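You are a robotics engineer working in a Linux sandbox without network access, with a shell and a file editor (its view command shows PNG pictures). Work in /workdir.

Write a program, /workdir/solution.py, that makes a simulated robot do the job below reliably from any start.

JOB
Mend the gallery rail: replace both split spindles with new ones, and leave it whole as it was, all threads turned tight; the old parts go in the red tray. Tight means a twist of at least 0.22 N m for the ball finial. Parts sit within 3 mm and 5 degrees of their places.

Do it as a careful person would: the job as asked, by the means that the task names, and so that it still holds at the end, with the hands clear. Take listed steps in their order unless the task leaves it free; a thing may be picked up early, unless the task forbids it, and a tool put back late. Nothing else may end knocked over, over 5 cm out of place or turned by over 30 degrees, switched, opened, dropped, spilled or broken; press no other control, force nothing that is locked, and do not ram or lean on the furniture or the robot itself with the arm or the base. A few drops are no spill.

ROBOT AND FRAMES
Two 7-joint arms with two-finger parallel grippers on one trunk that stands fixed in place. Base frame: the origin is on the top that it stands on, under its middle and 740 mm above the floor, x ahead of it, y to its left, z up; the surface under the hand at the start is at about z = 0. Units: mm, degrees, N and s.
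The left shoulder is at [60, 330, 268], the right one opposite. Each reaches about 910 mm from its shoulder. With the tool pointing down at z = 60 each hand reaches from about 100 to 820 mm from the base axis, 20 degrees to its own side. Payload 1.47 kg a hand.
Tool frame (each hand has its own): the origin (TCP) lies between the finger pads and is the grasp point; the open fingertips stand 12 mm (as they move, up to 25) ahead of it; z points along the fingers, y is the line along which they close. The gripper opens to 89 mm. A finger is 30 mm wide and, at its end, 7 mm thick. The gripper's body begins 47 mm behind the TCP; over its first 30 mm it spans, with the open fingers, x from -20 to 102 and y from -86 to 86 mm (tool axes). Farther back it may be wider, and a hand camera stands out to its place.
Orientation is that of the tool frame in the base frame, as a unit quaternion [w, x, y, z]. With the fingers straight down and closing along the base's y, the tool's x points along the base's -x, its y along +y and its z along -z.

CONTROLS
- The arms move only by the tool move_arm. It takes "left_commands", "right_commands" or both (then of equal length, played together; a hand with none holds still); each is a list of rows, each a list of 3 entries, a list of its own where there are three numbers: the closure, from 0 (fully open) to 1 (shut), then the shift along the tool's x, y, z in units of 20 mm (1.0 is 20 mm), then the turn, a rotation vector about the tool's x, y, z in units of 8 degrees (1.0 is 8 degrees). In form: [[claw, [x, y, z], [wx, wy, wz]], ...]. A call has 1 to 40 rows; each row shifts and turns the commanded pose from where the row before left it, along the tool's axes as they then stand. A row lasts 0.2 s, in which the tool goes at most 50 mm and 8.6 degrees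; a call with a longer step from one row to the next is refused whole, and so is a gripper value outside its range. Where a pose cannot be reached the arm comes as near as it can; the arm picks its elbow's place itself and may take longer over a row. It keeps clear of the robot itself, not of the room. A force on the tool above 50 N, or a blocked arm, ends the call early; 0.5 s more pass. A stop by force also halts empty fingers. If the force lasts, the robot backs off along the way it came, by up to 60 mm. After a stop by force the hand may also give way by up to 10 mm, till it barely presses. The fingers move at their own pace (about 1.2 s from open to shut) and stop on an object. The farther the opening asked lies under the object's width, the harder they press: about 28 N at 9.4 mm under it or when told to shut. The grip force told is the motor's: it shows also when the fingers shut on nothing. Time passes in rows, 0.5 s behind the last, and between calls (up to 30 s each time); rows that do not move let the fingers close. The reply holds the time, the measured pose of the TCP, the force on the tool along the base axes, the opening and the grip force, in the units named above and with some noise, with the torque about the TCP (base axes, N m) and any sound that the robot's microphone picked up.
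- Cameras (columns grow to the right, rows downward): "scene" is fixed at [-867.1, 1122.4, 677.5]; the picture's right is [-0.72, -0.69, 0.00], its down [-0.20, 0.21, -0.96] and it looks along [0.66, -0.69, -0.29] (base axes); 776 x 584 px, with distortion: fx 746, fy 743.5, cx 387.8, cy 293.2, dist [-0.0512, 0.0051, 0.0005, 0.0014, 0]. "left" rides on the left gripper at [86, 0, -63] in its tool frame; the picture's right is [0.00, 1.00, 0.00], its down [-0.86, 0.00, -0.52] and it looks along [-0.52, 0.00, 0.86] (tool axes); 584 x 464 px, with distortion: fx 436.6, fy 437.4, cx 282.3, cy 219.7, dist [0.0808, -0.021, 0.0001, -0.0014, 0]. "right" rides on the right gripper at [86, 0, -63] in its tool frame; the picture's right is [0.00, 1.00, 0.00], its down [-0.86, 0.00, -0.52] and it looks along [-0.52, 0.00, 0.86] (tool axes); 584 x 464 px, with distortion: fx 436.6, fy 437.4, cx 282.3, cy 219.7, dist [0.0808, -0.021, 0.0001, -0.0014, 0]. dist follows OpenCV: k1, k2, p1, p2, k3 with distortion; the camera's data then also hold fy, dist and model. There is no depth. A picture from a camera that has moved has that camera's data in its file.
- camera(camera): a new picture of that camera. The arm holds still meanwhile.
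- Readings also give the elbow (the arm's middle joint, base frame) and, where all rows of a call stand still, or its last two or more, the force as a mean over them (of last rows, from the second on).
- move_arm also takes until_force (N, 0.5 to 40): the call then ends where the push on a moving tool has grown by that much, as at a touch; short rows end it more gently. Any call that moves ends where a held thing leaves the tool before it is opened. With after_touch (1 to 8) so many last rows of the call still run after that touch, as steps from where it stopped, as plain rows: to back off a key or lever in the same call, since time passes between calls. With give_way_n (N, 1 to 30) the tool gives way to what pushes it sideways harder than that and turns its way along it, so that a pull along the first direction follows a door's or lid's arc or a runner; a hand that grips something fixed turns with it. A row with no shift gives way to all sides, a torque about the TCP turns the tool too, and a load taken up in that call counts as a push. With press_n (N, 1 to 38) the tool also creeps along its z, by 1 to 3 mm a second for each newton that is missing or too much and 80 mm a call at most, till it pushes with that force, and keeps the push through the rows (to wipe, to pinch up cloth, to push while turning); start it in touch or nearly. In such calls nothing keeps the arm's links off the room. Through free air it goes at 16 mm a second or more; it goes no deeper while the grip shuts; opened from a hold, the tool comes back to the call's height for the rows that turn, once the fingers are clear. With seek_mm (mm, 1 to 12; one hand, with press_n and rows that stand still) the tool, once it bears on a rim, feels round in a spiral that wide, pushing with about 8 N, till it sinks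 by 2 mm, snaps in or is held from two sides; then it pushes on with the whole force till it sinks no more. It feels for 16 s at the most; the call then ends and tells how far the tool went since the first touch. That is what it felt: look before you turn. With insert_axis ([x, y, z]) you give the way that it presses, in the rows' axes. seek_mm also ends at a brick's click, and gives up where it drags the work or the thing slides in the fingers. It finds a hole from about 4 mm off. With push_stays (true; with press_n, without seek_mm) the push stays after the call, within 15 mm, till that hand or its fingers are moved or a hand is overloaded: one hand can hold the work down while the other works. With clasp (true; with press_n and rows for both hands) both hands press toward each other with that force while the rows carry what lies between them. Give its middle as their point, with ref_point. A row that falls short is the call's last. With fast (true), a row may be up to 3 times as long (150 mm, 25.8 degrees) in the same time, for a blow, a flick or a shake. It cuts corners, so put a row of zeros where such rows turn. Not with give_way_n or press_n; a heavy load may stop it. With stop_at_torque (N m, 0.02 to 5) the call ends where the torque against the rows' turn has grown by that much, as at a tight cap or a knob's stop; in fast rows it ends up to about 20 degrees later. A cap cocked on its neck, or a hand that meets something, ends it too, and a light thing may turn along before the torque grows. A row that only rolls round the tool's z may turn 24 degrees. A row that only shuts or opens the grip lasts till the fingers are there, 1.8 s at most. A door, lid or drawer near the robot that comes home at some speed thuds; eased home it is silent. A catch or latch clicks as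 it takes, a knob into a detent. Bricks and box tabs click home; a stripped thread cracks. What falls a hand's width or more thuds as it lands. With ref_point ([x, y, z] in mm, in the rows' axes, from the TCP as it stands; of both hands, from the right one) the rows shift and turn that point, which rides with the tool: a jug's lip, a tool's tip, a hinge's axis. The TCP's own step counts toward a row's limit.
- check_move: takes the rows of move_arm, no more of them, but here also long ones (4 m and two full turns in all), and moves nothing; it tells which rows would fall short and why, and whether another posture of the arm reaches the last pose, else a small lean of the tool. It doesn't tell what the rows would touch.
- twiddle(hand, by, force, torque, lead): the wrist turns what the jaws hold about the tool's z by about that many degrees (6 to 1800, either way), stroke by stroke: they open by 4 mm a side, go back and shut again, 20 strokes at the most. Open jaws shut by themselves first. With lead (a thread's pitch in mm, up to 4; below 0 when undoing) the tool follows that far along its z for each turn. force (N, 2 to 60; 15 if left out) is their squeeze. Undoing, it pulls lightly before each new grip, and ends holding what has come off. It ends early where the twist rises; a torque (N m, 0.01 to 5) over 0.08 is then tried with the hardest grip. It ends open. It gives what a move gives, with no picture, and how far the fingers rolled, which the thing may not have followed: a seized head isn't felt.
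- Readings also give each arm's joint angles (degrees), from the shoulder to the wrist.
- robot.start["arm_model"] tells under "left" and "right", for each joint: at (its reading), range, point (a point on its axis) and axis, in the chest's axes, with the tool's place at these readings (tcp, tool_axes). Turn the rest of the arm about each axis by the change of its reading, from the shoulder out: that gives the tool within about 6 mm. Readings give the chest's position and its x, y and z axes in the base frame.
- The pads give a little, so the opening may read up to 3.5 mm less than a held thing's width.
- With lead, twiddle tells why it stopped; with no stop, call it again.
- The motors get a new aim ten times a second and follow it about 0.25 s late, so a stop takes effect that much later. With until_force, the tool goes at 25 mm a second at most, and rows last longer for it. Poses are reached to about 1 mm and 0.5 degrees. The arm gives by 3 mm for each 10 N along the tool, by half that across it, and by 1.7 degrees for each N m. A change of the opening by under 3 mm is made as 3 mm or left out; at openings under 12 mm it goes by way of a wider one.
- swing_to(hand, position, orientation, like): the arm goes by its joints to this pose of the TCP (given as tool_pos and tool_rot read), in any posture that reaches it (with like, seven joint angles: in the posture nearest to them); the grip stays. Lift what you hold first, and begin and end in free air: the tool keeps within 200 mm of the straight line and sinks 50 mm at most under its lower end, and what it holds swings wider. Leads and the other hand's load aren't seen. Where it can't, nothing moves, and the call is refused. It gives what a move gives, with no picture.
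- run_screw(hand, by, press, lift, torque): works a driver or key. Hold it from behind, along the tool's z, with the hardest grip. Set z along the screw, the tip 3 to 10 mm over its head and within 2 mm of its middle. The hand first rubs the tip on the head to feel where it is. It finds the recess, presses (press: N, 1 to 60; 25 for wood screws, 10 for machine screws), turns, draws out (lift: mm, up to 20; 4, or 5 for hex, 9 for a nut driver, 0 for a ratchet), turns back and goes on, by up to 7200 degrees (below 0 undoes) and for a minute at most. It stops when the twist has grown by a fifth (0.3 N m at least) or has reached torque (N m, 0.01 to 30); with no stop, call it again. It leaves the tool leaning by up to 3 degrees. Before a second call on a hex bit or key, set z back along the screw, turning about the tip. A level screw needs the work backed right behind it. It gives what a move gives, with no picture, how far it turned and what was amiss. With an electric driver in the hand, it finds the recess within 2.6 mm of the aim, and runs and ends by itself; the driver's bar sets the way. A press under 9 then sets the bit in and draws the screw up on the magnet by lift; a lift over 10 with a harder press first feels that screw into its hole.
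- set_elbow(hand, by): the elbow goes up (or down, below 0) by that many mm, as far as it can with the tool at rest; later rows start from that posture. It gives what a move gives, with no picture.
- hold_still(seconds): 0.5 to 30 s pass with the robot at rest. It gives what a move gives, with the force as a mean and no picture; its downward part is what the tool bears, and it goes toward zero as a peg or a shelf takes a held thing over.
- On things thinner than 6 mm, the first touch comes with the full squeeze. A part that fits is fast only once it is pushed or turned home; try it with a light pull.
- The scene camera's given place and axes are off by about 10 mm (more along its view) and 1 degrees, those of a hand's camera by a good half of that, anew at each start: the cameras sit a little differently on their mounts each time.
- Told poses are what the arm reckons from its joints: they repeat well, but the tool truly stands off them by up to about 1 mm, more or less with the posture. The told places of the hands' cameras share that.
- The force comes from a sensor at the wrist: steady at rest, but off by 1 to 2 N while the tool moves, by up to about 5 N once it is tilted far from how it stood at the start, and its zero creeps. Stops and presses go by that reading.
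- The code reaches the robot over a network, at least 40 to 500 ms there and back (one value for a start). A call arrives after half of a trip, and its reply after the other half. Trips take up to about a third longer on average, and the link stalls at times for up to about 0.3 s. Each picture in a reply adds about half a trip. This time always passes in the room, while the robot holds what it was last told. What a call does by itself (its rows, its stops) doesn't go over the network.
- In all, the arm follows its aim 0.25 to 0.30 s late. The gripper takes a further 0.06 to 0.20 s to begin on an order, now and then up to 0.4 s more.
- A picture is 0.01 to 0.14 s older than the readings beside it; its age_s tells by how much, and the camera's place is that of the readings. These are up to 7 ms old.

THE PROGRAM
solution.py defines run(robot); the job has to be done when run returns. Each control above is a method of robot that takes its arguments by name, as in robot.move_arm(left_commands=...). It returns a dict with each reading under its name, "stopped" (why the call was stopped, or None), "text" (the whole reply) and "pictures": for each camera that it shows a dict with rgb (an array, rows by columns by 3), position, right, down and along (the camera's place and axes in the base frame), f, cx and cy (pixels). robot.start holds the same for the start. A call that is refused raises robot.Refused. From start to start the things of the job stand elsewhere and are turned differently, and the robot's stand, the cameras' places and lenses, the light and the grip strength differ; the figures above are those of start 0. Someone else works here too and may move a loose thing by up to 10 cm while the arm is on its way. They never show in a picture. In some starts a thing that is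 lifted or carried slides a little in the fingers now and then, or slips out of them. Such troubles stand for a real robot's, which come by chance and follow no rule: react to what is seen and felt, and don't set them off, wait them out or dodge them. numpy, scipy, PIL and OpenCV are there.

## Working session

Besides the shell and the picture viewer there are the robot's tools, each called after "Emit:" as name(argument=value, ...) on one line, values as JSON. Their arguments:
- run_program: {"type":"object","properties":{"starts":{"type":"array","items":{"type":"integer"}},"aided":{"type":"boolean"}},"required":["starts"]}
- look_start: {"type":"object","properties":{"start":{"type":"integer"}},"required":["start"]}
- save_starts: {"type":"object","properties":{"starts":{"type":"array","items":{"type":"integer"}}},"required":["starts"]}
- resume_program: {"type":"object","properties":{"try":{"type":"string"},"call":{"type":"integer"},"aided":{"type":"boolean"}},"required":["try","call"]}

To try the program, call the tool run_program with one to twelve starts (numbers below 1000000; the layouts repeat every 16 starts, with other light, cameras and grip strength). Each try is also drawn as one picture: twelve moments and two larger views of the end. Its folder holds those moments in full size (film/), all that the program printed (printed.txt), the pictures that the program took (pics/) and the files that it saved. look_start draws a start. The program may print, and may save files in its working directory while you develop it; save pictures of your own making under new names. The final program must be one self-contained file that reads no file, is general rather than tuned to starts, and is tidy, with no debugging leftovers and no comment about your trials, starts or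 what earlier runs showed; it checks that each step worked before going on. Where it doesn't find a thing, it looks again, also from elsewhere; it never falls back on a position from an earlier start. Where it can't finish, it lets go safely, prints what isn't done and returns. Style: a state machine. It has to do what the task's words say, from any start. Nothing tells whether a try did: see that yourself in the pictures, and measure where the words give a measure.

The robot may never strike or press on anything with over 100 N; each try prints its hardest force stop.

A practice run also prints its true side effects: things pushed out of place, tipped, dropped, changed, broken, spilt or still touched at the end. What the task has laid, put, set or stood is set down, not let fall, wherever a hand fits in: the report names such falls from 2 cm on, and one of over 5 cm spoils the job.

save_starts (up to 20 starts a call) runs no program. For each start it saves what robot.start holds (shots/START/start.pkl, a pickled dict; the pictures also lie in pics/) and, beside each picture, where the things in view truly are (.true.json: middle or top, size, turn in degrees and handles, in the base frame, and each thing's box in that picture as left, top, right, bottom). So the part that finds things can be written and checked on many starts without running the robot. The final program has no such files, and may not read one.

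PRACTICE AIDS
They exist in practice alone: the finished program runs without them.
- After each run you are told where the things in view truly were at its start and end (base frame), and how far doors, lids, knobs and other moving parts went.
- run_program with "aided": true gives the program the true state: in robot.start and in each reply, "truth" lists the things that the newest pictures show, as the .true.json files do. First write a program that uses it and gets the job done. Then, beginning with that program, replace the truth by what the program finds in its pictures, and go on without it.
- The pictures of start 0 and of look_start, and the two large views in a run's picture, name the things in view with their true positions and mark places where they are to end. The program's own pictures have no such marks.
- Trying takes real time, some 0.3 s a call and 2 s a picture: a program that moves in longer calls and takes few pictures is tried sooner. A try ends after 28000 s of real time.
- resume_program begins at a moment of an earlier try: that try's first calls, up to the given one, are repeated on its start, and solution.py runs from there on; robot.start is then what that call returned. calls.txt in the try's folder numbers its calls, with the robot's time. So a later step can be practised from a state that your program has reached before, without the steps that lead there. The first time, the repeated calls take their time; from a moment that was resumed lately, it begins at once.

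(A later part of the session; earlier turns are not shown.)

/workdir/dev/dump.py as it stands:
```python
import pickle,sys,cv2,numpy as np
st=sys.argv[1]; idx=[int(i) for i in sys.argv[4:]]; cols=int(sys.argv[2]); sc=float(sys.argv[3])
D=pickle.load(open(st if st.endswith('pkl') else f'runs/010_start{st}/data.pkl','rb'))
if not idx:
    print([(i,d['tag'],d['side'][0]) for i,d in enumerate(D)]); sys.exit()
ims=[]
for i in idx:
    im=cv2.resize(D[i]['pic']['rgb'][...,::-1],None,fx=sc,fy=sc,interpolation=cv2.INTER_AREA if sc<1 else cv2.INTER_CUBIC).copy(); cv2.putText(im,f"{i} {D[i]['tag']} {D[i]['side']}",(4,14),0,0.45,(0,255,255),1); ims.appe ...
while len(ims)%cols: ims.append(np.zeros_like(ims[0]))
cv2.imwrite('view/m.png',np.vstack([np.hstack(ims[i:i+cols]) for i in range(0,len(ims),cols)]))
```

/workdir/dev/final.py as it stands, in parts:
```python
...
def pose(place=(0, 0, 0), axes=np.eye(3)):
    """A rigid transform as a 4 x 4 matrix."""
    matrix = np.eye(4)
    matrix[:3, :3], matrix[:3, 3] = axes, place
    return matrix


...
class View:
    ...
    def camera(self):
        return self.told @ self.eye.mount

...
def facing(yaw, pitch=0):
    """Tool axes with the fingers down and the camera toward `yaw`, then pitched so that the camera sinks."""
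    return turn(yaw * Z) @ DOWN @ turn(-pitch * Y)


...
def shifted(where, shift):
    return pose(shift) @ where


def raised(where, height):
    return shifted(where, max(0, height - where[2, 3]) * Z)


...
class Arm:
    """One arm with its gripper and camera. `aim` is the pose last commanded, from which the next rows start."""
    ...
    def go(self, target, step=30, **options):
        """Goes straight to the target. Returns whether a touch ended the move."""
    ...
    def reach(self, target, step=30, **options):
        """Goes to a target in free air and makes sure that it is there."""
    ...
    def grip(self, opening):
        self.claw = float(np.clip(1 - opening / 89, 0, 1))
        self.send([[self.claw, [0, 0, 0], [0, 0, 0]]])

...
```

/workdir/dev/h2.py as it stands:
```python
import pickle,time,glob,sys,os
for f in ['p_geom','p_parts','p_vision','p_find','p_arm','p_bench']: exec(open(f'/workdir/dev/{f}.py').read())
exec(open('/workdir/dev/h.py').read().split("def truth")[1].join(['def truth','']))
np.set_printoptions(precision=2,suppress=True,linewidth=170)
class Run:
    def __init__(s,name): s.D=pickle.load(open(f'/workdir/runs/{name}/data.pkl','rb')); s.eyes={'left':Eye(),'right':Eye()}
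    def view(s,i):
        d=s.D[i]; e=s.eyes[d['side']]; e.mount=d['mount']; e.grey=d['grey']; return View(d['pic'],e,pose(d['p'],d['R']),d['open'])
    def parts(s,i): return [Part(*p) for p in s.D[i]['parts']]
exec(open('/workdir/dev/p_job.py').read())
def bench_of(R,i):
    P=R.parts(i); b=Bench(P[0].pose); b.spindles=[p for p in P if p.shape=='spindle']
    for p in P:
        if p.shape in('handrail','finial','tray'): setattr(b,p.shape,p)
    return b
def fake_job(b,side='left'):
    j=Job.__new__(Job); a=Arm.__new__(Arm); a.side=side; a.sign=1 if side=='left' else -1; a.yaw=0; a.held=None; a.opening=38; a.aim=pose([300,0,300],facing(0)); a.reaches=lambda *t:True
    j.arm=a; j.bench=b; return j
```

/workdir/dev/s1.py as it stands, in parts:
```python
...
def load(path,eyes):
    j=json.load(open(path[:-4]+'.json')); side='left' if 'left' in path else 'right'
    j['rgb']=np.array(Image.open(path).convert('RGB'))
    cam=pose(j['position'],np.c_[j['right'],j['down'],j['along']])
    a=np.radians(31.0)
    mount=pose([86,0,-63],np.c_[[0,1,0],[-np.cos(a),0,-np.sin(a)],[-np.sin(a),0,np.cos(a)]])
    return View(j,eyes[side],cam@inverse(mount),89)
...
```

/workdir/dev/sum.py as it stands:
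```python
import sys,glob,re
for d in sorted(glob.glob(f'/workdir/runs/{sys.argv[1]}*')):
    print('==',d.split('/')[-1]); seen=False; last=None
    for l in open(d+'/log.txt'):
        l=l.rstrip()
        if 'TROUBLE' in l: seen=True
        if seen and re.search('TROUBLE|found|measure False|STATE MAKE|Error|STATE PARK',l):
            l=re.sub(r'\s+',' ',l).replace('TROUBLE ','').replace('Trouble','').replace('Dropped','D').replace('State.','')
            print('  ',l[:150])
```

View /workdir/view/m.png

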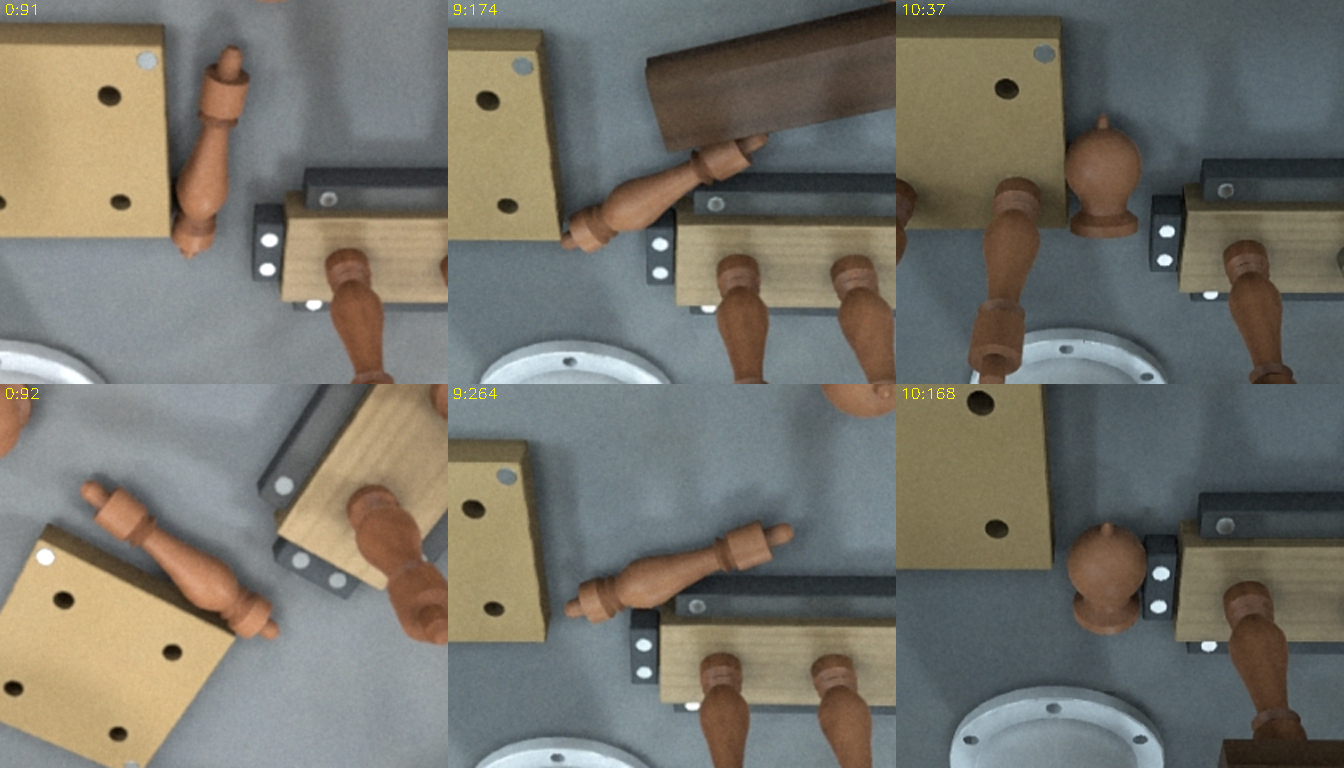

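```bash
cd /workdir && awk -F'[][]' '$2>=1248 && $2<=1345' runs/024_start9/log.txt | grep -v "look\|TRUE\|check\|swin" | cut -c1-150 | head -24; echo; grep -n "STATE\|TROUBLE" runs/024_start9/log.txt | awk -F'[][]' '$2>=1345' | cut -c1-70 | grep -v "CHOOSE\|SEARCH" | head -24; echo; grep -n -B14 "limit at 50" runs/024_start8/log.txt | grep -v look | cut -c1-170 | head -16; python dev/sum.py 024_start8 | head -9; cat dev/g1.py
```

```text
[1248]    move l [280.5 220.7 230.5] yaw -60 pitch -3 F [-0.5 -0.5 -0.6] o 88.8 q4,7 156.0 -32.0  
[1248]  found [246. 278.  16.] ['spindle/new mid=[242.6 279.8  11.3] lean=92.1 ERR=[-1.4  0.8  0.3] t92']
[1248] STATE CHOOSE ('spindle', 'new') State.SEAT_SPINDLE
[1254]    move l [334.9 153.  253.9] yaw 15 pitch 17 F [ 0.1 -0.9 -1.2] o 88.8 q4,7 130.0 35.0  
[1257]    move l [335.3   2.3 253.5] yaw -15 pitch 17 F [ 0.  -0.5 -1.3] o 88.8 q4,7 108.0 29.0  
[1257]  rail 0.95 [203.6  76.    0.    0.    0.    0.1] mount [ 4.9  0.6  0.7  0.3 -0.5 -0.3]
[1257] STATE GRASP ('spindle', 'new') State.SEAT_SPINDLE
[1260]    move l [335.5   1.8 253.5] yaw -15 pitch 17 F [ 0.2 -0.5 -1.1] o 38.1 q4,7 108.0 29.0  
[1260] STATE MAKE_ROOM ('spindle', 'new') State.SEAT_SPINDLE
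[1260] STATE GRASP ('handrail', 'dark') State.PARK
[1262]    move l [335.5   1.8 253.4] yaw -15 pitch 17 F [ 0.2 -0.6 -1.3] o 59.2 q4,7 108.0 29.0  
[1266]    move l [333.9 102.9 152.6] yaw -75 pitch -16 F [-0.7 -0.7 -0.6] o 59.2 q4,7 158.0 -54.0  
[1267]    move l [335.9  93.7  85. ] yaw -76 pitch 0 F [-0.6 -0.2 -0.7] o 59.2 q4,7 150.0 -36.0  
[1267]  measure True handrail/dark mid=[334.8  96.2  10.2] lean=0.0 ERR=[-1.2  1.2  0.2] t0 cover 0.99
[1270]    move l [334.9  96.6  70.5] yaw -76 pitch 0 F [-0.4 -0.4 -0.7] o 59.2 q4,7 151.0 -36.0 {'until_force': 8} 
[1273]    move l [335.3  96.   25.7] yaw -76 pitch 0 F [-0.6 -0.4 -0.7] o 59.2 q4,7 152.0 -34.0 {'until_force': 8} 
[1274]    move l [335.2  96.1  25.6] yaw -76 pitch 0 F [-0.4 -0.4 -0.5] o 38.7 q4,7 152.0 -34.0  
[1274]  gauge 0.95 [-0.7  0.3 25.8] angle -0.0
[1274] STATE LIFT ('handrail', 'dark') State.PARK
[1277]    move l [334.9  96.4  67.3] yaw -76 pitch 0 F [-0.6 -0.4 -2.6] o 38.7 q4,7 151.0 -36.0 {'until_force': 15} 
[1277] STATE PARK ('handrail', 'dark') State.PARK
[1278]    move l [334.8  96.7  94. ] yaw -76 pitch 0 F [-0.4 -0.4 -2.6] o 38.7 q4,7 150.0 -37.0  
[1280]    move l [426.9 158.6  94.4] yaw -88 pitch -0 F [-1.1 -0.2 -2.4] o 38.7 q4,7 141.0 -63.0  
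[1282]    move l [438.7 166.4  55.6] yaw -90 pitch 0 F [-0.7 -0.3 -2.5] o 38.7 q4,7 141.0 -66.0  

814:[1393] STATE GRASP ('spindle', 'new') State.SEAT_SPINDLE
816:[1396] STATE MAKE_ROOM ('spindle', 'new') State.SEAT_SPINDLE
823:[1414] TROUBLE Dropped('the spindle had to be raked into the open'
866:[1484] STATE GRASP ('spindle', 'new') State.SEAT_SPINDLE
868:[1488] STATE MAKE_ROOM ('spindle', 'new') State.SEAT_SPINDLE
876:[1506] TROUBLE Dropped('the spindle had to be raked into the open'
968:[1654] STATE GRASP ('spindle', 'new') State.SEAT_SPINDLE
981:[1672] STATE LIFT ('spindle', 'new') State.SEAT_SPINDLE
984:[1674] STATE SEAT_SPINDLE ('spindle', 'new') State.SEAT_SPINDLE
1015:[1697] STATE GRASP ('spindle', 'new') State.SEAT_SPINDLE
1017:[1699] STATE MAKE_ROOM ('spindle', 'new') State.SEAT_SPINDLE
1027:[1718] TROUBLE Dropped('the spindle had to be raked into the open
1070:[1790] STATE GRASP ('spindle', 'new') State.SEAT_SPINDLE
1072:[1793] STATE MAKE_ROOM ('spindle', 'new') State.SEAT_SPINDLE
1074:[1794] TROUBLE Trouble('the left hand cannot get at the spindle')
1075:[1794] STATE FINISH ('spindle', 'new') State.SEAT_SPINDLE

426-[778]    move l [336.4 100.2 254. ] yaw 15 pitch 17 F [1.  0.4 0.7] o 38.9 q4,7 125.0 41.0  
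428-[780]    move l [336.8 -49.6 254.3] yaw -15 pitch 17 F [1.  0.1 0.4] o 38.9 q4,7 99.0 35.0  
430-[780]  rail 0.96 [204.   25.8   0.    0.    0.    0. ] mount [ 1.3 -4.  -5.1  0.1  0.1  0.1]
431-[780] STATE GRASP ('spindle', 'new') State.SEAT_SPINDLE
432-[783]    move l [336.3 -49.6 254.3] yaw -15 pitch 17 F [1.1 0.6 0.7] o 38.9 q4,7 99.0 35.0  
433-[788]    move l [280.7 121.9 153.3] yaw 104 pitch -16 F [0.7 0.3 0.6] o 38.9 q4,7 144.0 147.0  
435-[790]    move l [279.8 128.5  96.8] yaw 104 pitch -2 F [0.9 0.5 0.5] o 38.9 q4,7 160.0 136.0  
436-[791]    move l [278.7 128.6  85.7] yaw 104 pitch -2 F [0.8 0.5 0.6] o 38.9 q4,7 161.0 136.0  
438-[791]  measure True spindle/new mid=[269.7 167.4  11.6] lean=93.0 ERR=[-1.3  0.4  0.6] t92 cover 1.00
439-[794]    move l [280.2 127.5  70.7] yaw 104 pitch -3 F [1.  0.4 0.8] o 38.9 q4,7 160.0 138.0 {'until_force': 8} 
440:[797]    move l [278.4 129.7  32.1] yaw 104 pitch -3 F [0.7 0.1 0.4] o 38.9 q4,7 162.0 143.0 {'until_force': 8} stopped in row 10 (left hand): the force on the tool p
441:[797] TROUBLE Trouble('the left arm was stopped: stopped in row 10 (left hand): the force on the tool passed its limit at 50 N (the readings are from after the stop);
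== 024_start8
   [634] D('(injected) new at [259. 177. 132.]')
   [702] found [270. 176. 16.] ['spindle/new mid=[269.6 168. 11.6] lean=92.7 ERR=[-1.4 1. 0.6] t92']
   [730] ('something is in the way of the spindle')
   [764] ('something is in the way of the spindle')
   [797] ('the left arm was stopped: stopped in row 10 (left hand): the force on the tool passed its limit at 50 N (the readings are from after the stop)
   [831] ('something is in the way of the spindle')
   [869] D('the spindle slipped out of the left hand')
   [935] found [270. 176. 16.] ['spindle/new mid=[270.3 164.2 11.6] lean=92.6 ERR=[-0.7 0.2 0.6] t92']
exec(open('/workdir/dev/h2.py').read())
name,side=sys.argv[1],sys.argv[2]
R=Run(name)
idx=[i for i,d in enumerate(R.D) if d['tag']=='CHOOSE'][-1]
b=bench_of(R,idx); j=fake_job(b,side)
for p in b.spindles:
    if lean(p.pose)>45 and not b.in_tray(p):
        print(p.tint,p.middle,lean(p.pose),heading(p.pose[:,2]),p.lowest)
        H=b.relief(0,p); pts=hand_points(WIDTHS['spindle']+18)
        for t in j.grips(p):
            hs=[headroom(apply(t@pose(-k*Z),pts),H) for k in (0,25,60)]
            P=apply(t,pts); k=np.argmin(P[:,2]-read(H,cells(P)))
            print(t[:3,3],'yaw %.0f lean %.0f y_z %.2f ang %.0f'%(bearing(t[:3,:3]),lean(t@pose(axes=DOWN)),t[2,1],grip_angle(inverse(t)@p.pose)),np.array(hs),pts[k])
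```

```bash
cd /workdir && grep -h -B2 "something is in the way\|LIFT.*slipped\|TROUBLE Dropped('the spindle slipped" runs/024_start8/log.txt runs/024_start2/log.txt | grep "move\|TRUE" | sed 's/ \+/ /g' | cut -c1-150; awk -F'[][]' '$2>=1393 && $2<=1414' runs/024_start9/log.txt | grep move | sed 's/ \+/ /g'| cut -c1-130;  awk -F'[][]' '$2>=1484 && $2<=1506' runs/024_start9/log.txt | grep move | sed 's/ \+/ /g'| cut -c1-130; cat dev/h2.py; python - <<'EOF'
import pickle,cv2,numpy as np
D=pickle.load(open('/workdir/runs/024_start8/data.pkl','rb'))
idx=[i for i,d in enumerate(D) if d['tag']=='GRASP' and 700<d['t']<870]
print([(i,round(D[i]['t'])) for i in idx])
EOF
```

```text
[728] move l [284.9 104.3 65.7] yaw 104 pitch -32 F [0.9 0.5 0.6] o 38.9 q4,7 132.0 176.0 {'until_force': 8} 
[730] move l [279.8 125. 31.7] yaw 104 pitch -32 F [0.5 0.9 2.2] o 38.9 q4,7 137.0 175.0 {'until_force': 8} stopped in row 9 (left hand): the force on
[761] move l [281.9 116.4 69.6] yaw 104 pitch -17 F [0.8 0.1 0.7] o 38.9 q4,7 148.0 157.0 {'until_force': 8} 
[764] move l [280.4 127.5 31.9] yaw 104 pitch -17 F [0.7 0.6 1.4] o 38.9 q4,7 150.0 163.0 {'until_force': 8} stopped in row 9 (left hand): the force o
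[828] move l [279.3 130.2 70.7] yaw -76 pitch 2 F [0.7 0.1 0.6] o 38.9 q4,7 162.0 -36.0 {'until_force': 8} 
[831] move l [279.3 131.1 32.2] yaw -76 pitch 2 F [0.8 0.2 1.5] o 38.9 q4,7 163.0 -34.0 {'until_force': 8} stopped in row 10 (left hand): the force on
[869] move l [280.6 125.8 57.6] yaw -76 pitch 32 F [0.6 0.4 0.3] o 0.0 q4,7 137.0 -12.0 {'until_force': 15} stopped in row 6 (left hand): the held thi
[869] TRUE turned[271, 164, 11] y-174 t92
[918] move l [280.9 152.4 70.9] yaw 93 pitch -2 F [-0.3 0.6 -0.2] o 38.9 q4,7 164.0 116.0 {'until_force': 8} 
[921] move l [280.8 154.9 32.4] yaw 93 pitch -2 F [-0.8 1.2 1.3] o 39.2 q4,7 165.0 120.0 {'until_force': 8} stopped in row 10 (left hand): the force o
[945] move l [281.3 152.5 70.4] yaw -87 pitch 2 F [-0.3 0.3 0.1] o 38.9 q4,7 164.0 -48.0 {'until_force': 8} 
[948] move l [281.4 154.5 32.5] yaw -87 pitch 3 F [-0.9 0.7 1. ] o 39.2 q4,7 165.0 -46.0 {'until_force': 8} stopped in row 9 (left hand): the force on
[1104] move l [289.5 125.8 36.2] yaw 81 pitch 28 F [-0.4 -0.1 0.6] o 38.4 q4,7 164.0 49.0 {'until_force': 8} stopped in row 9 (left hand): the force o
[1104] TRUE handra[337, 87, 10] y-92 t0
[1393] move l [337.1 2.2 253.3] yaw -15 pitch 17 F [-0.1 -0.4 -1.2] o 88.8 q4,7 108.0 29.0 
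[1396] move l [336.8 2.3 253.8] yaw -15 pitch 17 F [-0.2 -0.5 -1.2] o 38.7 q4,7 108.0 29.0 
[1398] move l [336.8 2.3 253.8] yaw -15 pitch 17 F [-0.1 -0.5 -1. ] o 0.0 q4,7 108.0 29.0 
[1401] move l [197.9 306.6 166.5] yaw 60 pitch 0 F [-0.2 -0.4 -1.1] o 0.0 q4,7 168.0 68.0 
[1403] move l [197.6 306.6 80.9] yaw 60 pitch -0 F [-0.2 -0.2 -1.3] o 0.0 q4,7 179.0 70.0 
[1409] move l [198.5 306.4 48.4] yaw 60 pitch -0 F [-0.4 -0.3 -0.7] o 0.0 q4,7 176.0 118.0 {'until_force': 3} stopped in row 19 (l
[1412] move l [225.7 291.3 48.4] yaw 60 pitch -0 F [-0.5 -0.4 -1.3] o 0.0 q4,7 170.0 122.0 {'until_force': 10} 
[1414] move l [225.5 290.5 97.9] yaw 60 pitch 0 F [-0.2 -0.3 -1.1] o 0.0 q4,7 168.0 120.0 
[1484] move l [336.5 1.5 253.4] yaw -15 pitch 17 F [-0.2 -0.6 -1.7] o 88.8 q4,7 108.0 29.0 
[1488] move l [336.6 1.7 253.4] yaw -15 pitch 17 F [ 0. -0.4 -1.2] o 38.7 q4,7 108.0 29.0 
[1489] move l [336.6 1.7 253.4] yaw -15 pitch 17 F [ 0. -0.4 -1.1] o 0.0 q4,7 108.0 29.0 
[1493] move l [196.7 306.3 166.5] yaw 60 pitch 0 F [-0.1 -0.5 -1.1] o 0.0 q4,7 168.0 69.0 
[1494] move l [197.2 305.6 80.4] yaw 60 pitch 0 F [-0.2 -0.2 -1.1] o 0.0 q4,7 179.0 70.0 
[1500] move l [197.8 305.2 48.4] yaw 60 pitch -0 F [-0.2 -0.2 -0.2] o 0.0 q4,7 176.0 118.0 {'until_force': 3} stopped in row 19 (l
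[1504] move l [224.7 290. 48.3] yaw 60 pitch -0 F [-0.2 -0.2 -1.2] o 0.0 q4,7 170.0 122.0 {'until_force': 10} 
[1506] move l [224.7 289.7 98.4] yaw 60 pitch 0 F [-0.2 -0.3 -1.4] o 0.0 q4,7 168.0 120.0 
import pickle,time,glob,sys,os
for f in ['p_geom','p_parts','p_vision','p_find','p_arm','p_bench']: exec(open(f'/workdir/dev/{f}.py').read())
exec(open('/workdir/dev/h.py').read().split("def truth")[1].join(['def truth','']))
np.set_printoptions(precision=2,suppress=True,linewidth=170)
class Run:
    def __init__(s,name): s.D=pickle.load(open(f'/workdir/runs/{name}/data.pkl','rb')); s.eyes={'left':Eye(),'right':Eye()}
    def view(s,i):
        d=s.D[i]; e=s.eyes[d['side']]; e.mount=d['mount']; e.grey=d['grey']; return View(d['pic'],e,pose(d['p'],d['R']),d['open'])
    def parts(s,i): return [Part(*p) for p in s.D[i]['parts']]
exec(open('/workdir/dev/p_job.py').read())
def bench_of(R,i):
    P=R.parts(i); b=Bench(P[0].pose); b.spindles=[p for p in P if p.shape=='spindle']
    for p in P:
        if p.shape in('handrail','finial','tray'): setattr(b,p.shape,p)
    return b
def fake_job(b,side='left'):
    j=Job.__new__(Job); a=Arm.__new__(Arm); a.side=side; a.sign=1 if side=='left' else -1; a.yaw=0; a.held=None; a.opening=38; a.aim=pose([300,0,300],facing(0)); a.reaches=lambda *t:True
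    j.arm=a; j.bench=b; return j
[(81, 722), (82, 725), (85, 755), (86, 758), (89, 788), (90, 791), (93, 822), (94, 826), (97, 856), (98, 860), (99, 867)]
```

```bash
cd /workdir && python dev/dump.py runs/024_start8/data.pkl 2 1 89 90 94 99; sed -n '/^\[91[0-9]\]/,/^\[92[1-2]\]/p' runs/024_start2/log.txt | sed 's/ \+/ /g' | cut -c1-150 | head -12; ls runs/024_start8/film
```

```text
[910] move l [337.6 -1.7 253.2] yaw -15 pitch 17 F [ 0. 0.8 -0.4] o 38.9 q4,7 107.0 30.0 
[914] move l [281.7 146.5 153.7] yaw 93 pitch -16 F [-0.1 0.4 0.3] o 38.9 q4,7 149.0 126.0 
[914] look 134
[915] move l [280.7 152.5 101.4] yaw 93 pitch -2 F [-0.3 0.4 -0.2] o 38.9 q4,7 162.0 115.0 
[916] move l [280.7 151.8 86. ] yaw 93 pitch -2 F [-0.4 0.3 0.1] o 38.9 q4,7 163.0 115.0 
[916] look 135
[916] measure True spindle/new mid=[281.2 142.1 11.4] lean=92.5 ERR=[0.2 0.1 0.4] t92 cover 0.99
[918] move l [280.9 152.4 70.9] yaw 93 pitch -2 F [-0.3 0.6 -0.2] o 38.9 q4,7 164.0 116.0 {'until_force': 8} 
[921] move l [280.8 154.9 32.4] yaw 93 pitch -2 F [-0.8 1.2 1.3] o 39.2 q4,7 165.0 120.0 {'until_force': 8} stopped in row 10 (left hand): the force o
00_0s.png
01_36s.png
02_77s.png
03_118s.png
04_229s.png
05_439s.png
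06_549s.png
07_755s.png
08_1038s.png
09_1281s.png
10_1498s.png
11_1721s.png
```

View /workdir/view/m.png

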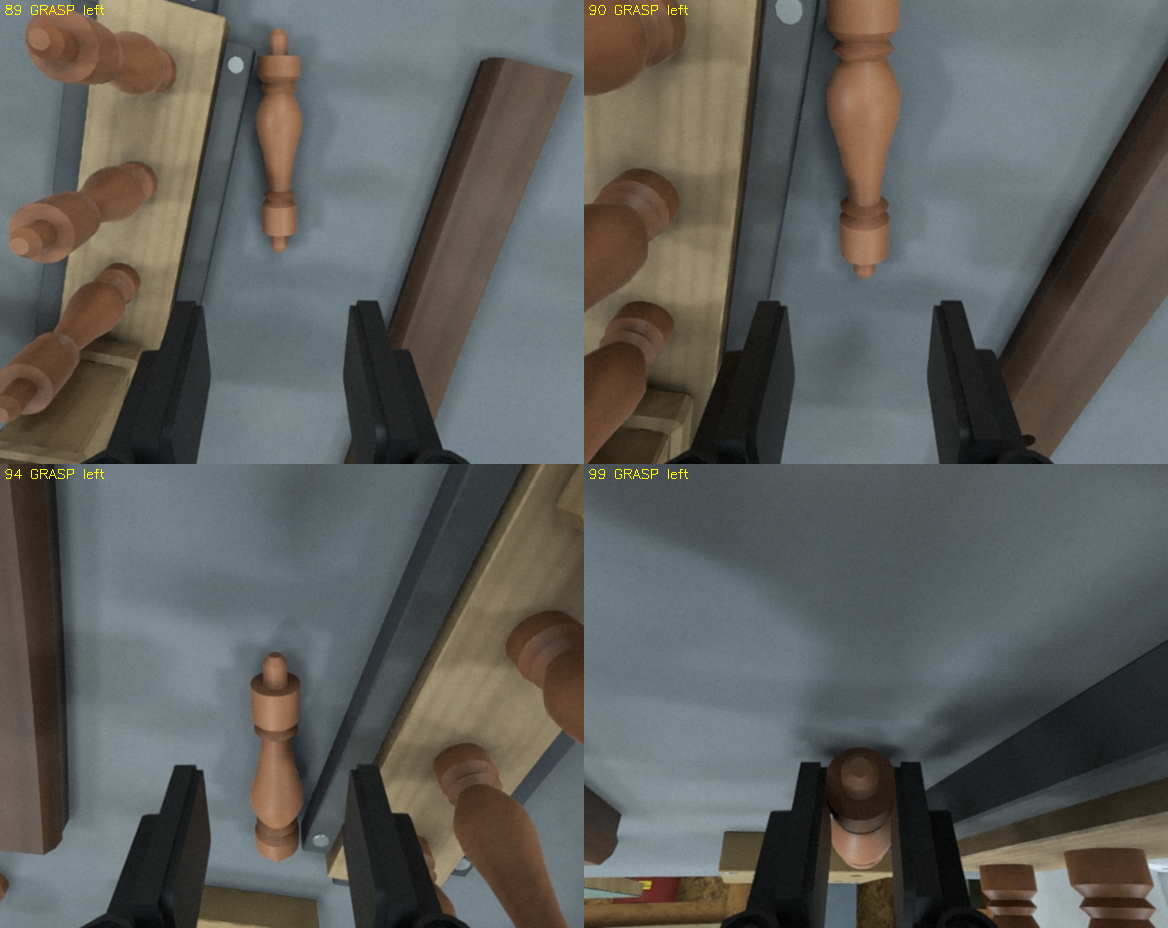

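```bash
cd /workdir && awk '$2>=915 && $2<=922' runs/024_start2/calls.txt; cat > dev/x2.py <<'EOF'


def run(robot):
    np.set_printoptions(precision=1, suppress=True)
    robot.start.setdefault('pictures', {})
    if 'left' not in robot.start['pictures']:
        robot.start['pictures'].update(robot.camera(camera='left')['pictures'])
    L = Arm(robot, 'left')
    L.claw = 1 - 39 / 89
    for x, y, yaw, opening in [(281, 155, 93, 39), (281, 155, 93, 28), (287, 155, 93, 39), (276, 200, 90, 28), (281, 225, 90, 39), (281, 262, 90, 39)]:
        L.go(raised(L.aim, 150)); L.reach(pose([x, y, 150], facing(yaw))); L.grip(opening)
        L.go(pose([x, y, 70], facing(yaw)), 5, until_force=4)
        a = robot.hold_still(seconds=1)
        hit = L.go(pose([x, y, 22], facing(yaw)), 2, until_force=4)
        if hit: L.go(shifted(L.aim, -2.5 * Z), 1)
        b = robot.hold_still(seconds=1)
        F = np.subtract(b['left_force'], a['left_force']); T = 1000 * np.subtract(b['left_ft_torque'], a['left_ft_torque'])
        print(x, y, opening, hit, L.tool[:3, 3], 'F', F, 'T', T, 'lever', np.cross(F, T) / (F @ F), b['left_joint angles'])
        if x == 281 and y == 155 and opening == 39: robot.camera(camera='scene')
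EOF
cat dev/final.py dev/x2.py > solution.py
```

```text
563 915.4 s move_arm
564 916.2 s move_arm
565 916.3 s camera
566 916.8 s check_move
567 918.0 s move_arm
568 920.8 s move_arm
569 921.6 s move_arm
```

Emit:
resume_program(try="024_start2", call=567, aided=true)

```text
start 2: the program ran to its end; ended at 1020 s after 49 calls; force stops 0; side effects: none; picture: runs/025_start2/film.png
truly, at the start (base frame, mm): turned spindle middle [205.0, 240.0, 67.0], turned -90.0 degrees; turned spindle middle [242.0, 403.0, 65.0], turned -90.0 degrees; turned spindle middle [205.0, 130.0, 67.0], turned -90.0 degrees; turned spindle middle [242.0, 347.0, 65.0], turned -90.0 degrees; turned spindle middle [205.0, -35.0, 67.0], turned -90.0 degrees; turned spindle middle [205.0, -90.0, 67.0], turned -90.0 degrees; handrail middle [205.0, 75.0, 122.0], turned -90.0 degrees; ball finial middle [205.0, 75.0, 157.0], turned -90.0 degrees; split spindle middle [205.0, 185.0, 67.0], turned -90.0 degrees; split spindle middle [205.0, 20.0, 67.0], turned -90.0 degrees; scrap tray top [275.0, -245.0, 4.0], turned -90.0 degrees; gallery rail base middle [205.0, 75.0, 72.0], turned -90.0 degrees; red tray middle [275.0, -245.0, 20.0], turned -90.0 degrees
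truly, at the end (base frame, mm): turned spindle middle [205.0, 239.0, 67.0], turned -90.0 degrees; turned spindle middle [242.0, 403.0, 65.0], turned -90.0 degrees; turned spindle middle [204.0, 129.0, 67.0], turned -90.0 degrees; turned spindle middle [281.0, 142.0, 11.0], turned 175.0 degrees; turned spindle middle [204.0, -36.0, 67.0], turned -90.0 degrees; turned spindle middle [204.0, -91.0, 67.0], turned -90.0 degrees; handrail middle [336.0, 88.0, 10.0], turned -92.0 degrees; split spindle middle [275.0, -228.0, 15.0], turned -79.0 degrees; split spindle middle [283.0, -290.0, 15.0], turned -76.0 degrees; scrap tray top [275.0, -245.0, 4.0], turned -90.0 degrees; gallery rail base middle [204.0, 74.0, 72.0], turned -90.0 degrees; red tray middle [275.0, -245.0, 20.0], turned -90.0 degrees
truly, parts that move: near roller conveyor number twenty-seven roller turns from 0 (shut) to 360 (open) degrees: 0 at the start, 0 to 0 on the way, 0 at the end
281 155 39 True [281.3 155.1  32.3] F [-0.4 -0.2  5.5] T [ 30. 190. -30.] lever [-34.1   5.   -2.3] [-1.8, -12.5, 45.7, 166.1, 22.4, 24.5, 115.9]
281 155 28 True [280.7 155.2  25.1] F [-1.8  0.1  6. ] T [10. 10. 10.] lever [-1.5  2.  -0.5] [-3.5, -10.4, 47.3, 166.4, 20.8, 22.0, 116.8]
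287 155 39 True [287.4 154.4  36.3] F [0.1 1.  4.6] T [  30. -220.   30.] lever [47.   6.1 -2.3] [-2.9, -13.0, 46.3, 165.4, 21.9, 25.1, 115.6]
276 200 28 True [276.9 199.5  25.1] F [-0.3  3.8  6.2] T [-30. -60.  10.] lever [ 7.7 -3.5  2.5] [0.0, -15.6, 39.0, 171.6, 25.8, 22.7, 104.4]
281 225 39 False [281.4 225.1  24.5] F [-0.6  0.6  3.4] T [ 10. -50.  10.] lever [14.3  3.3  2. ] [-0.9, -16.5, 34.3, 173.3, 24.8, 22.4, 99.0]
281 262 39 True [281.4 262.   32.2] F [-1.8  1.1  6. ] T [-10. 200. -20.] lever [-30.2  -2.4  -8.6] [-2.3, -21.5, 27.0, 175.6, 22.8, 26.1, 92.1]
```

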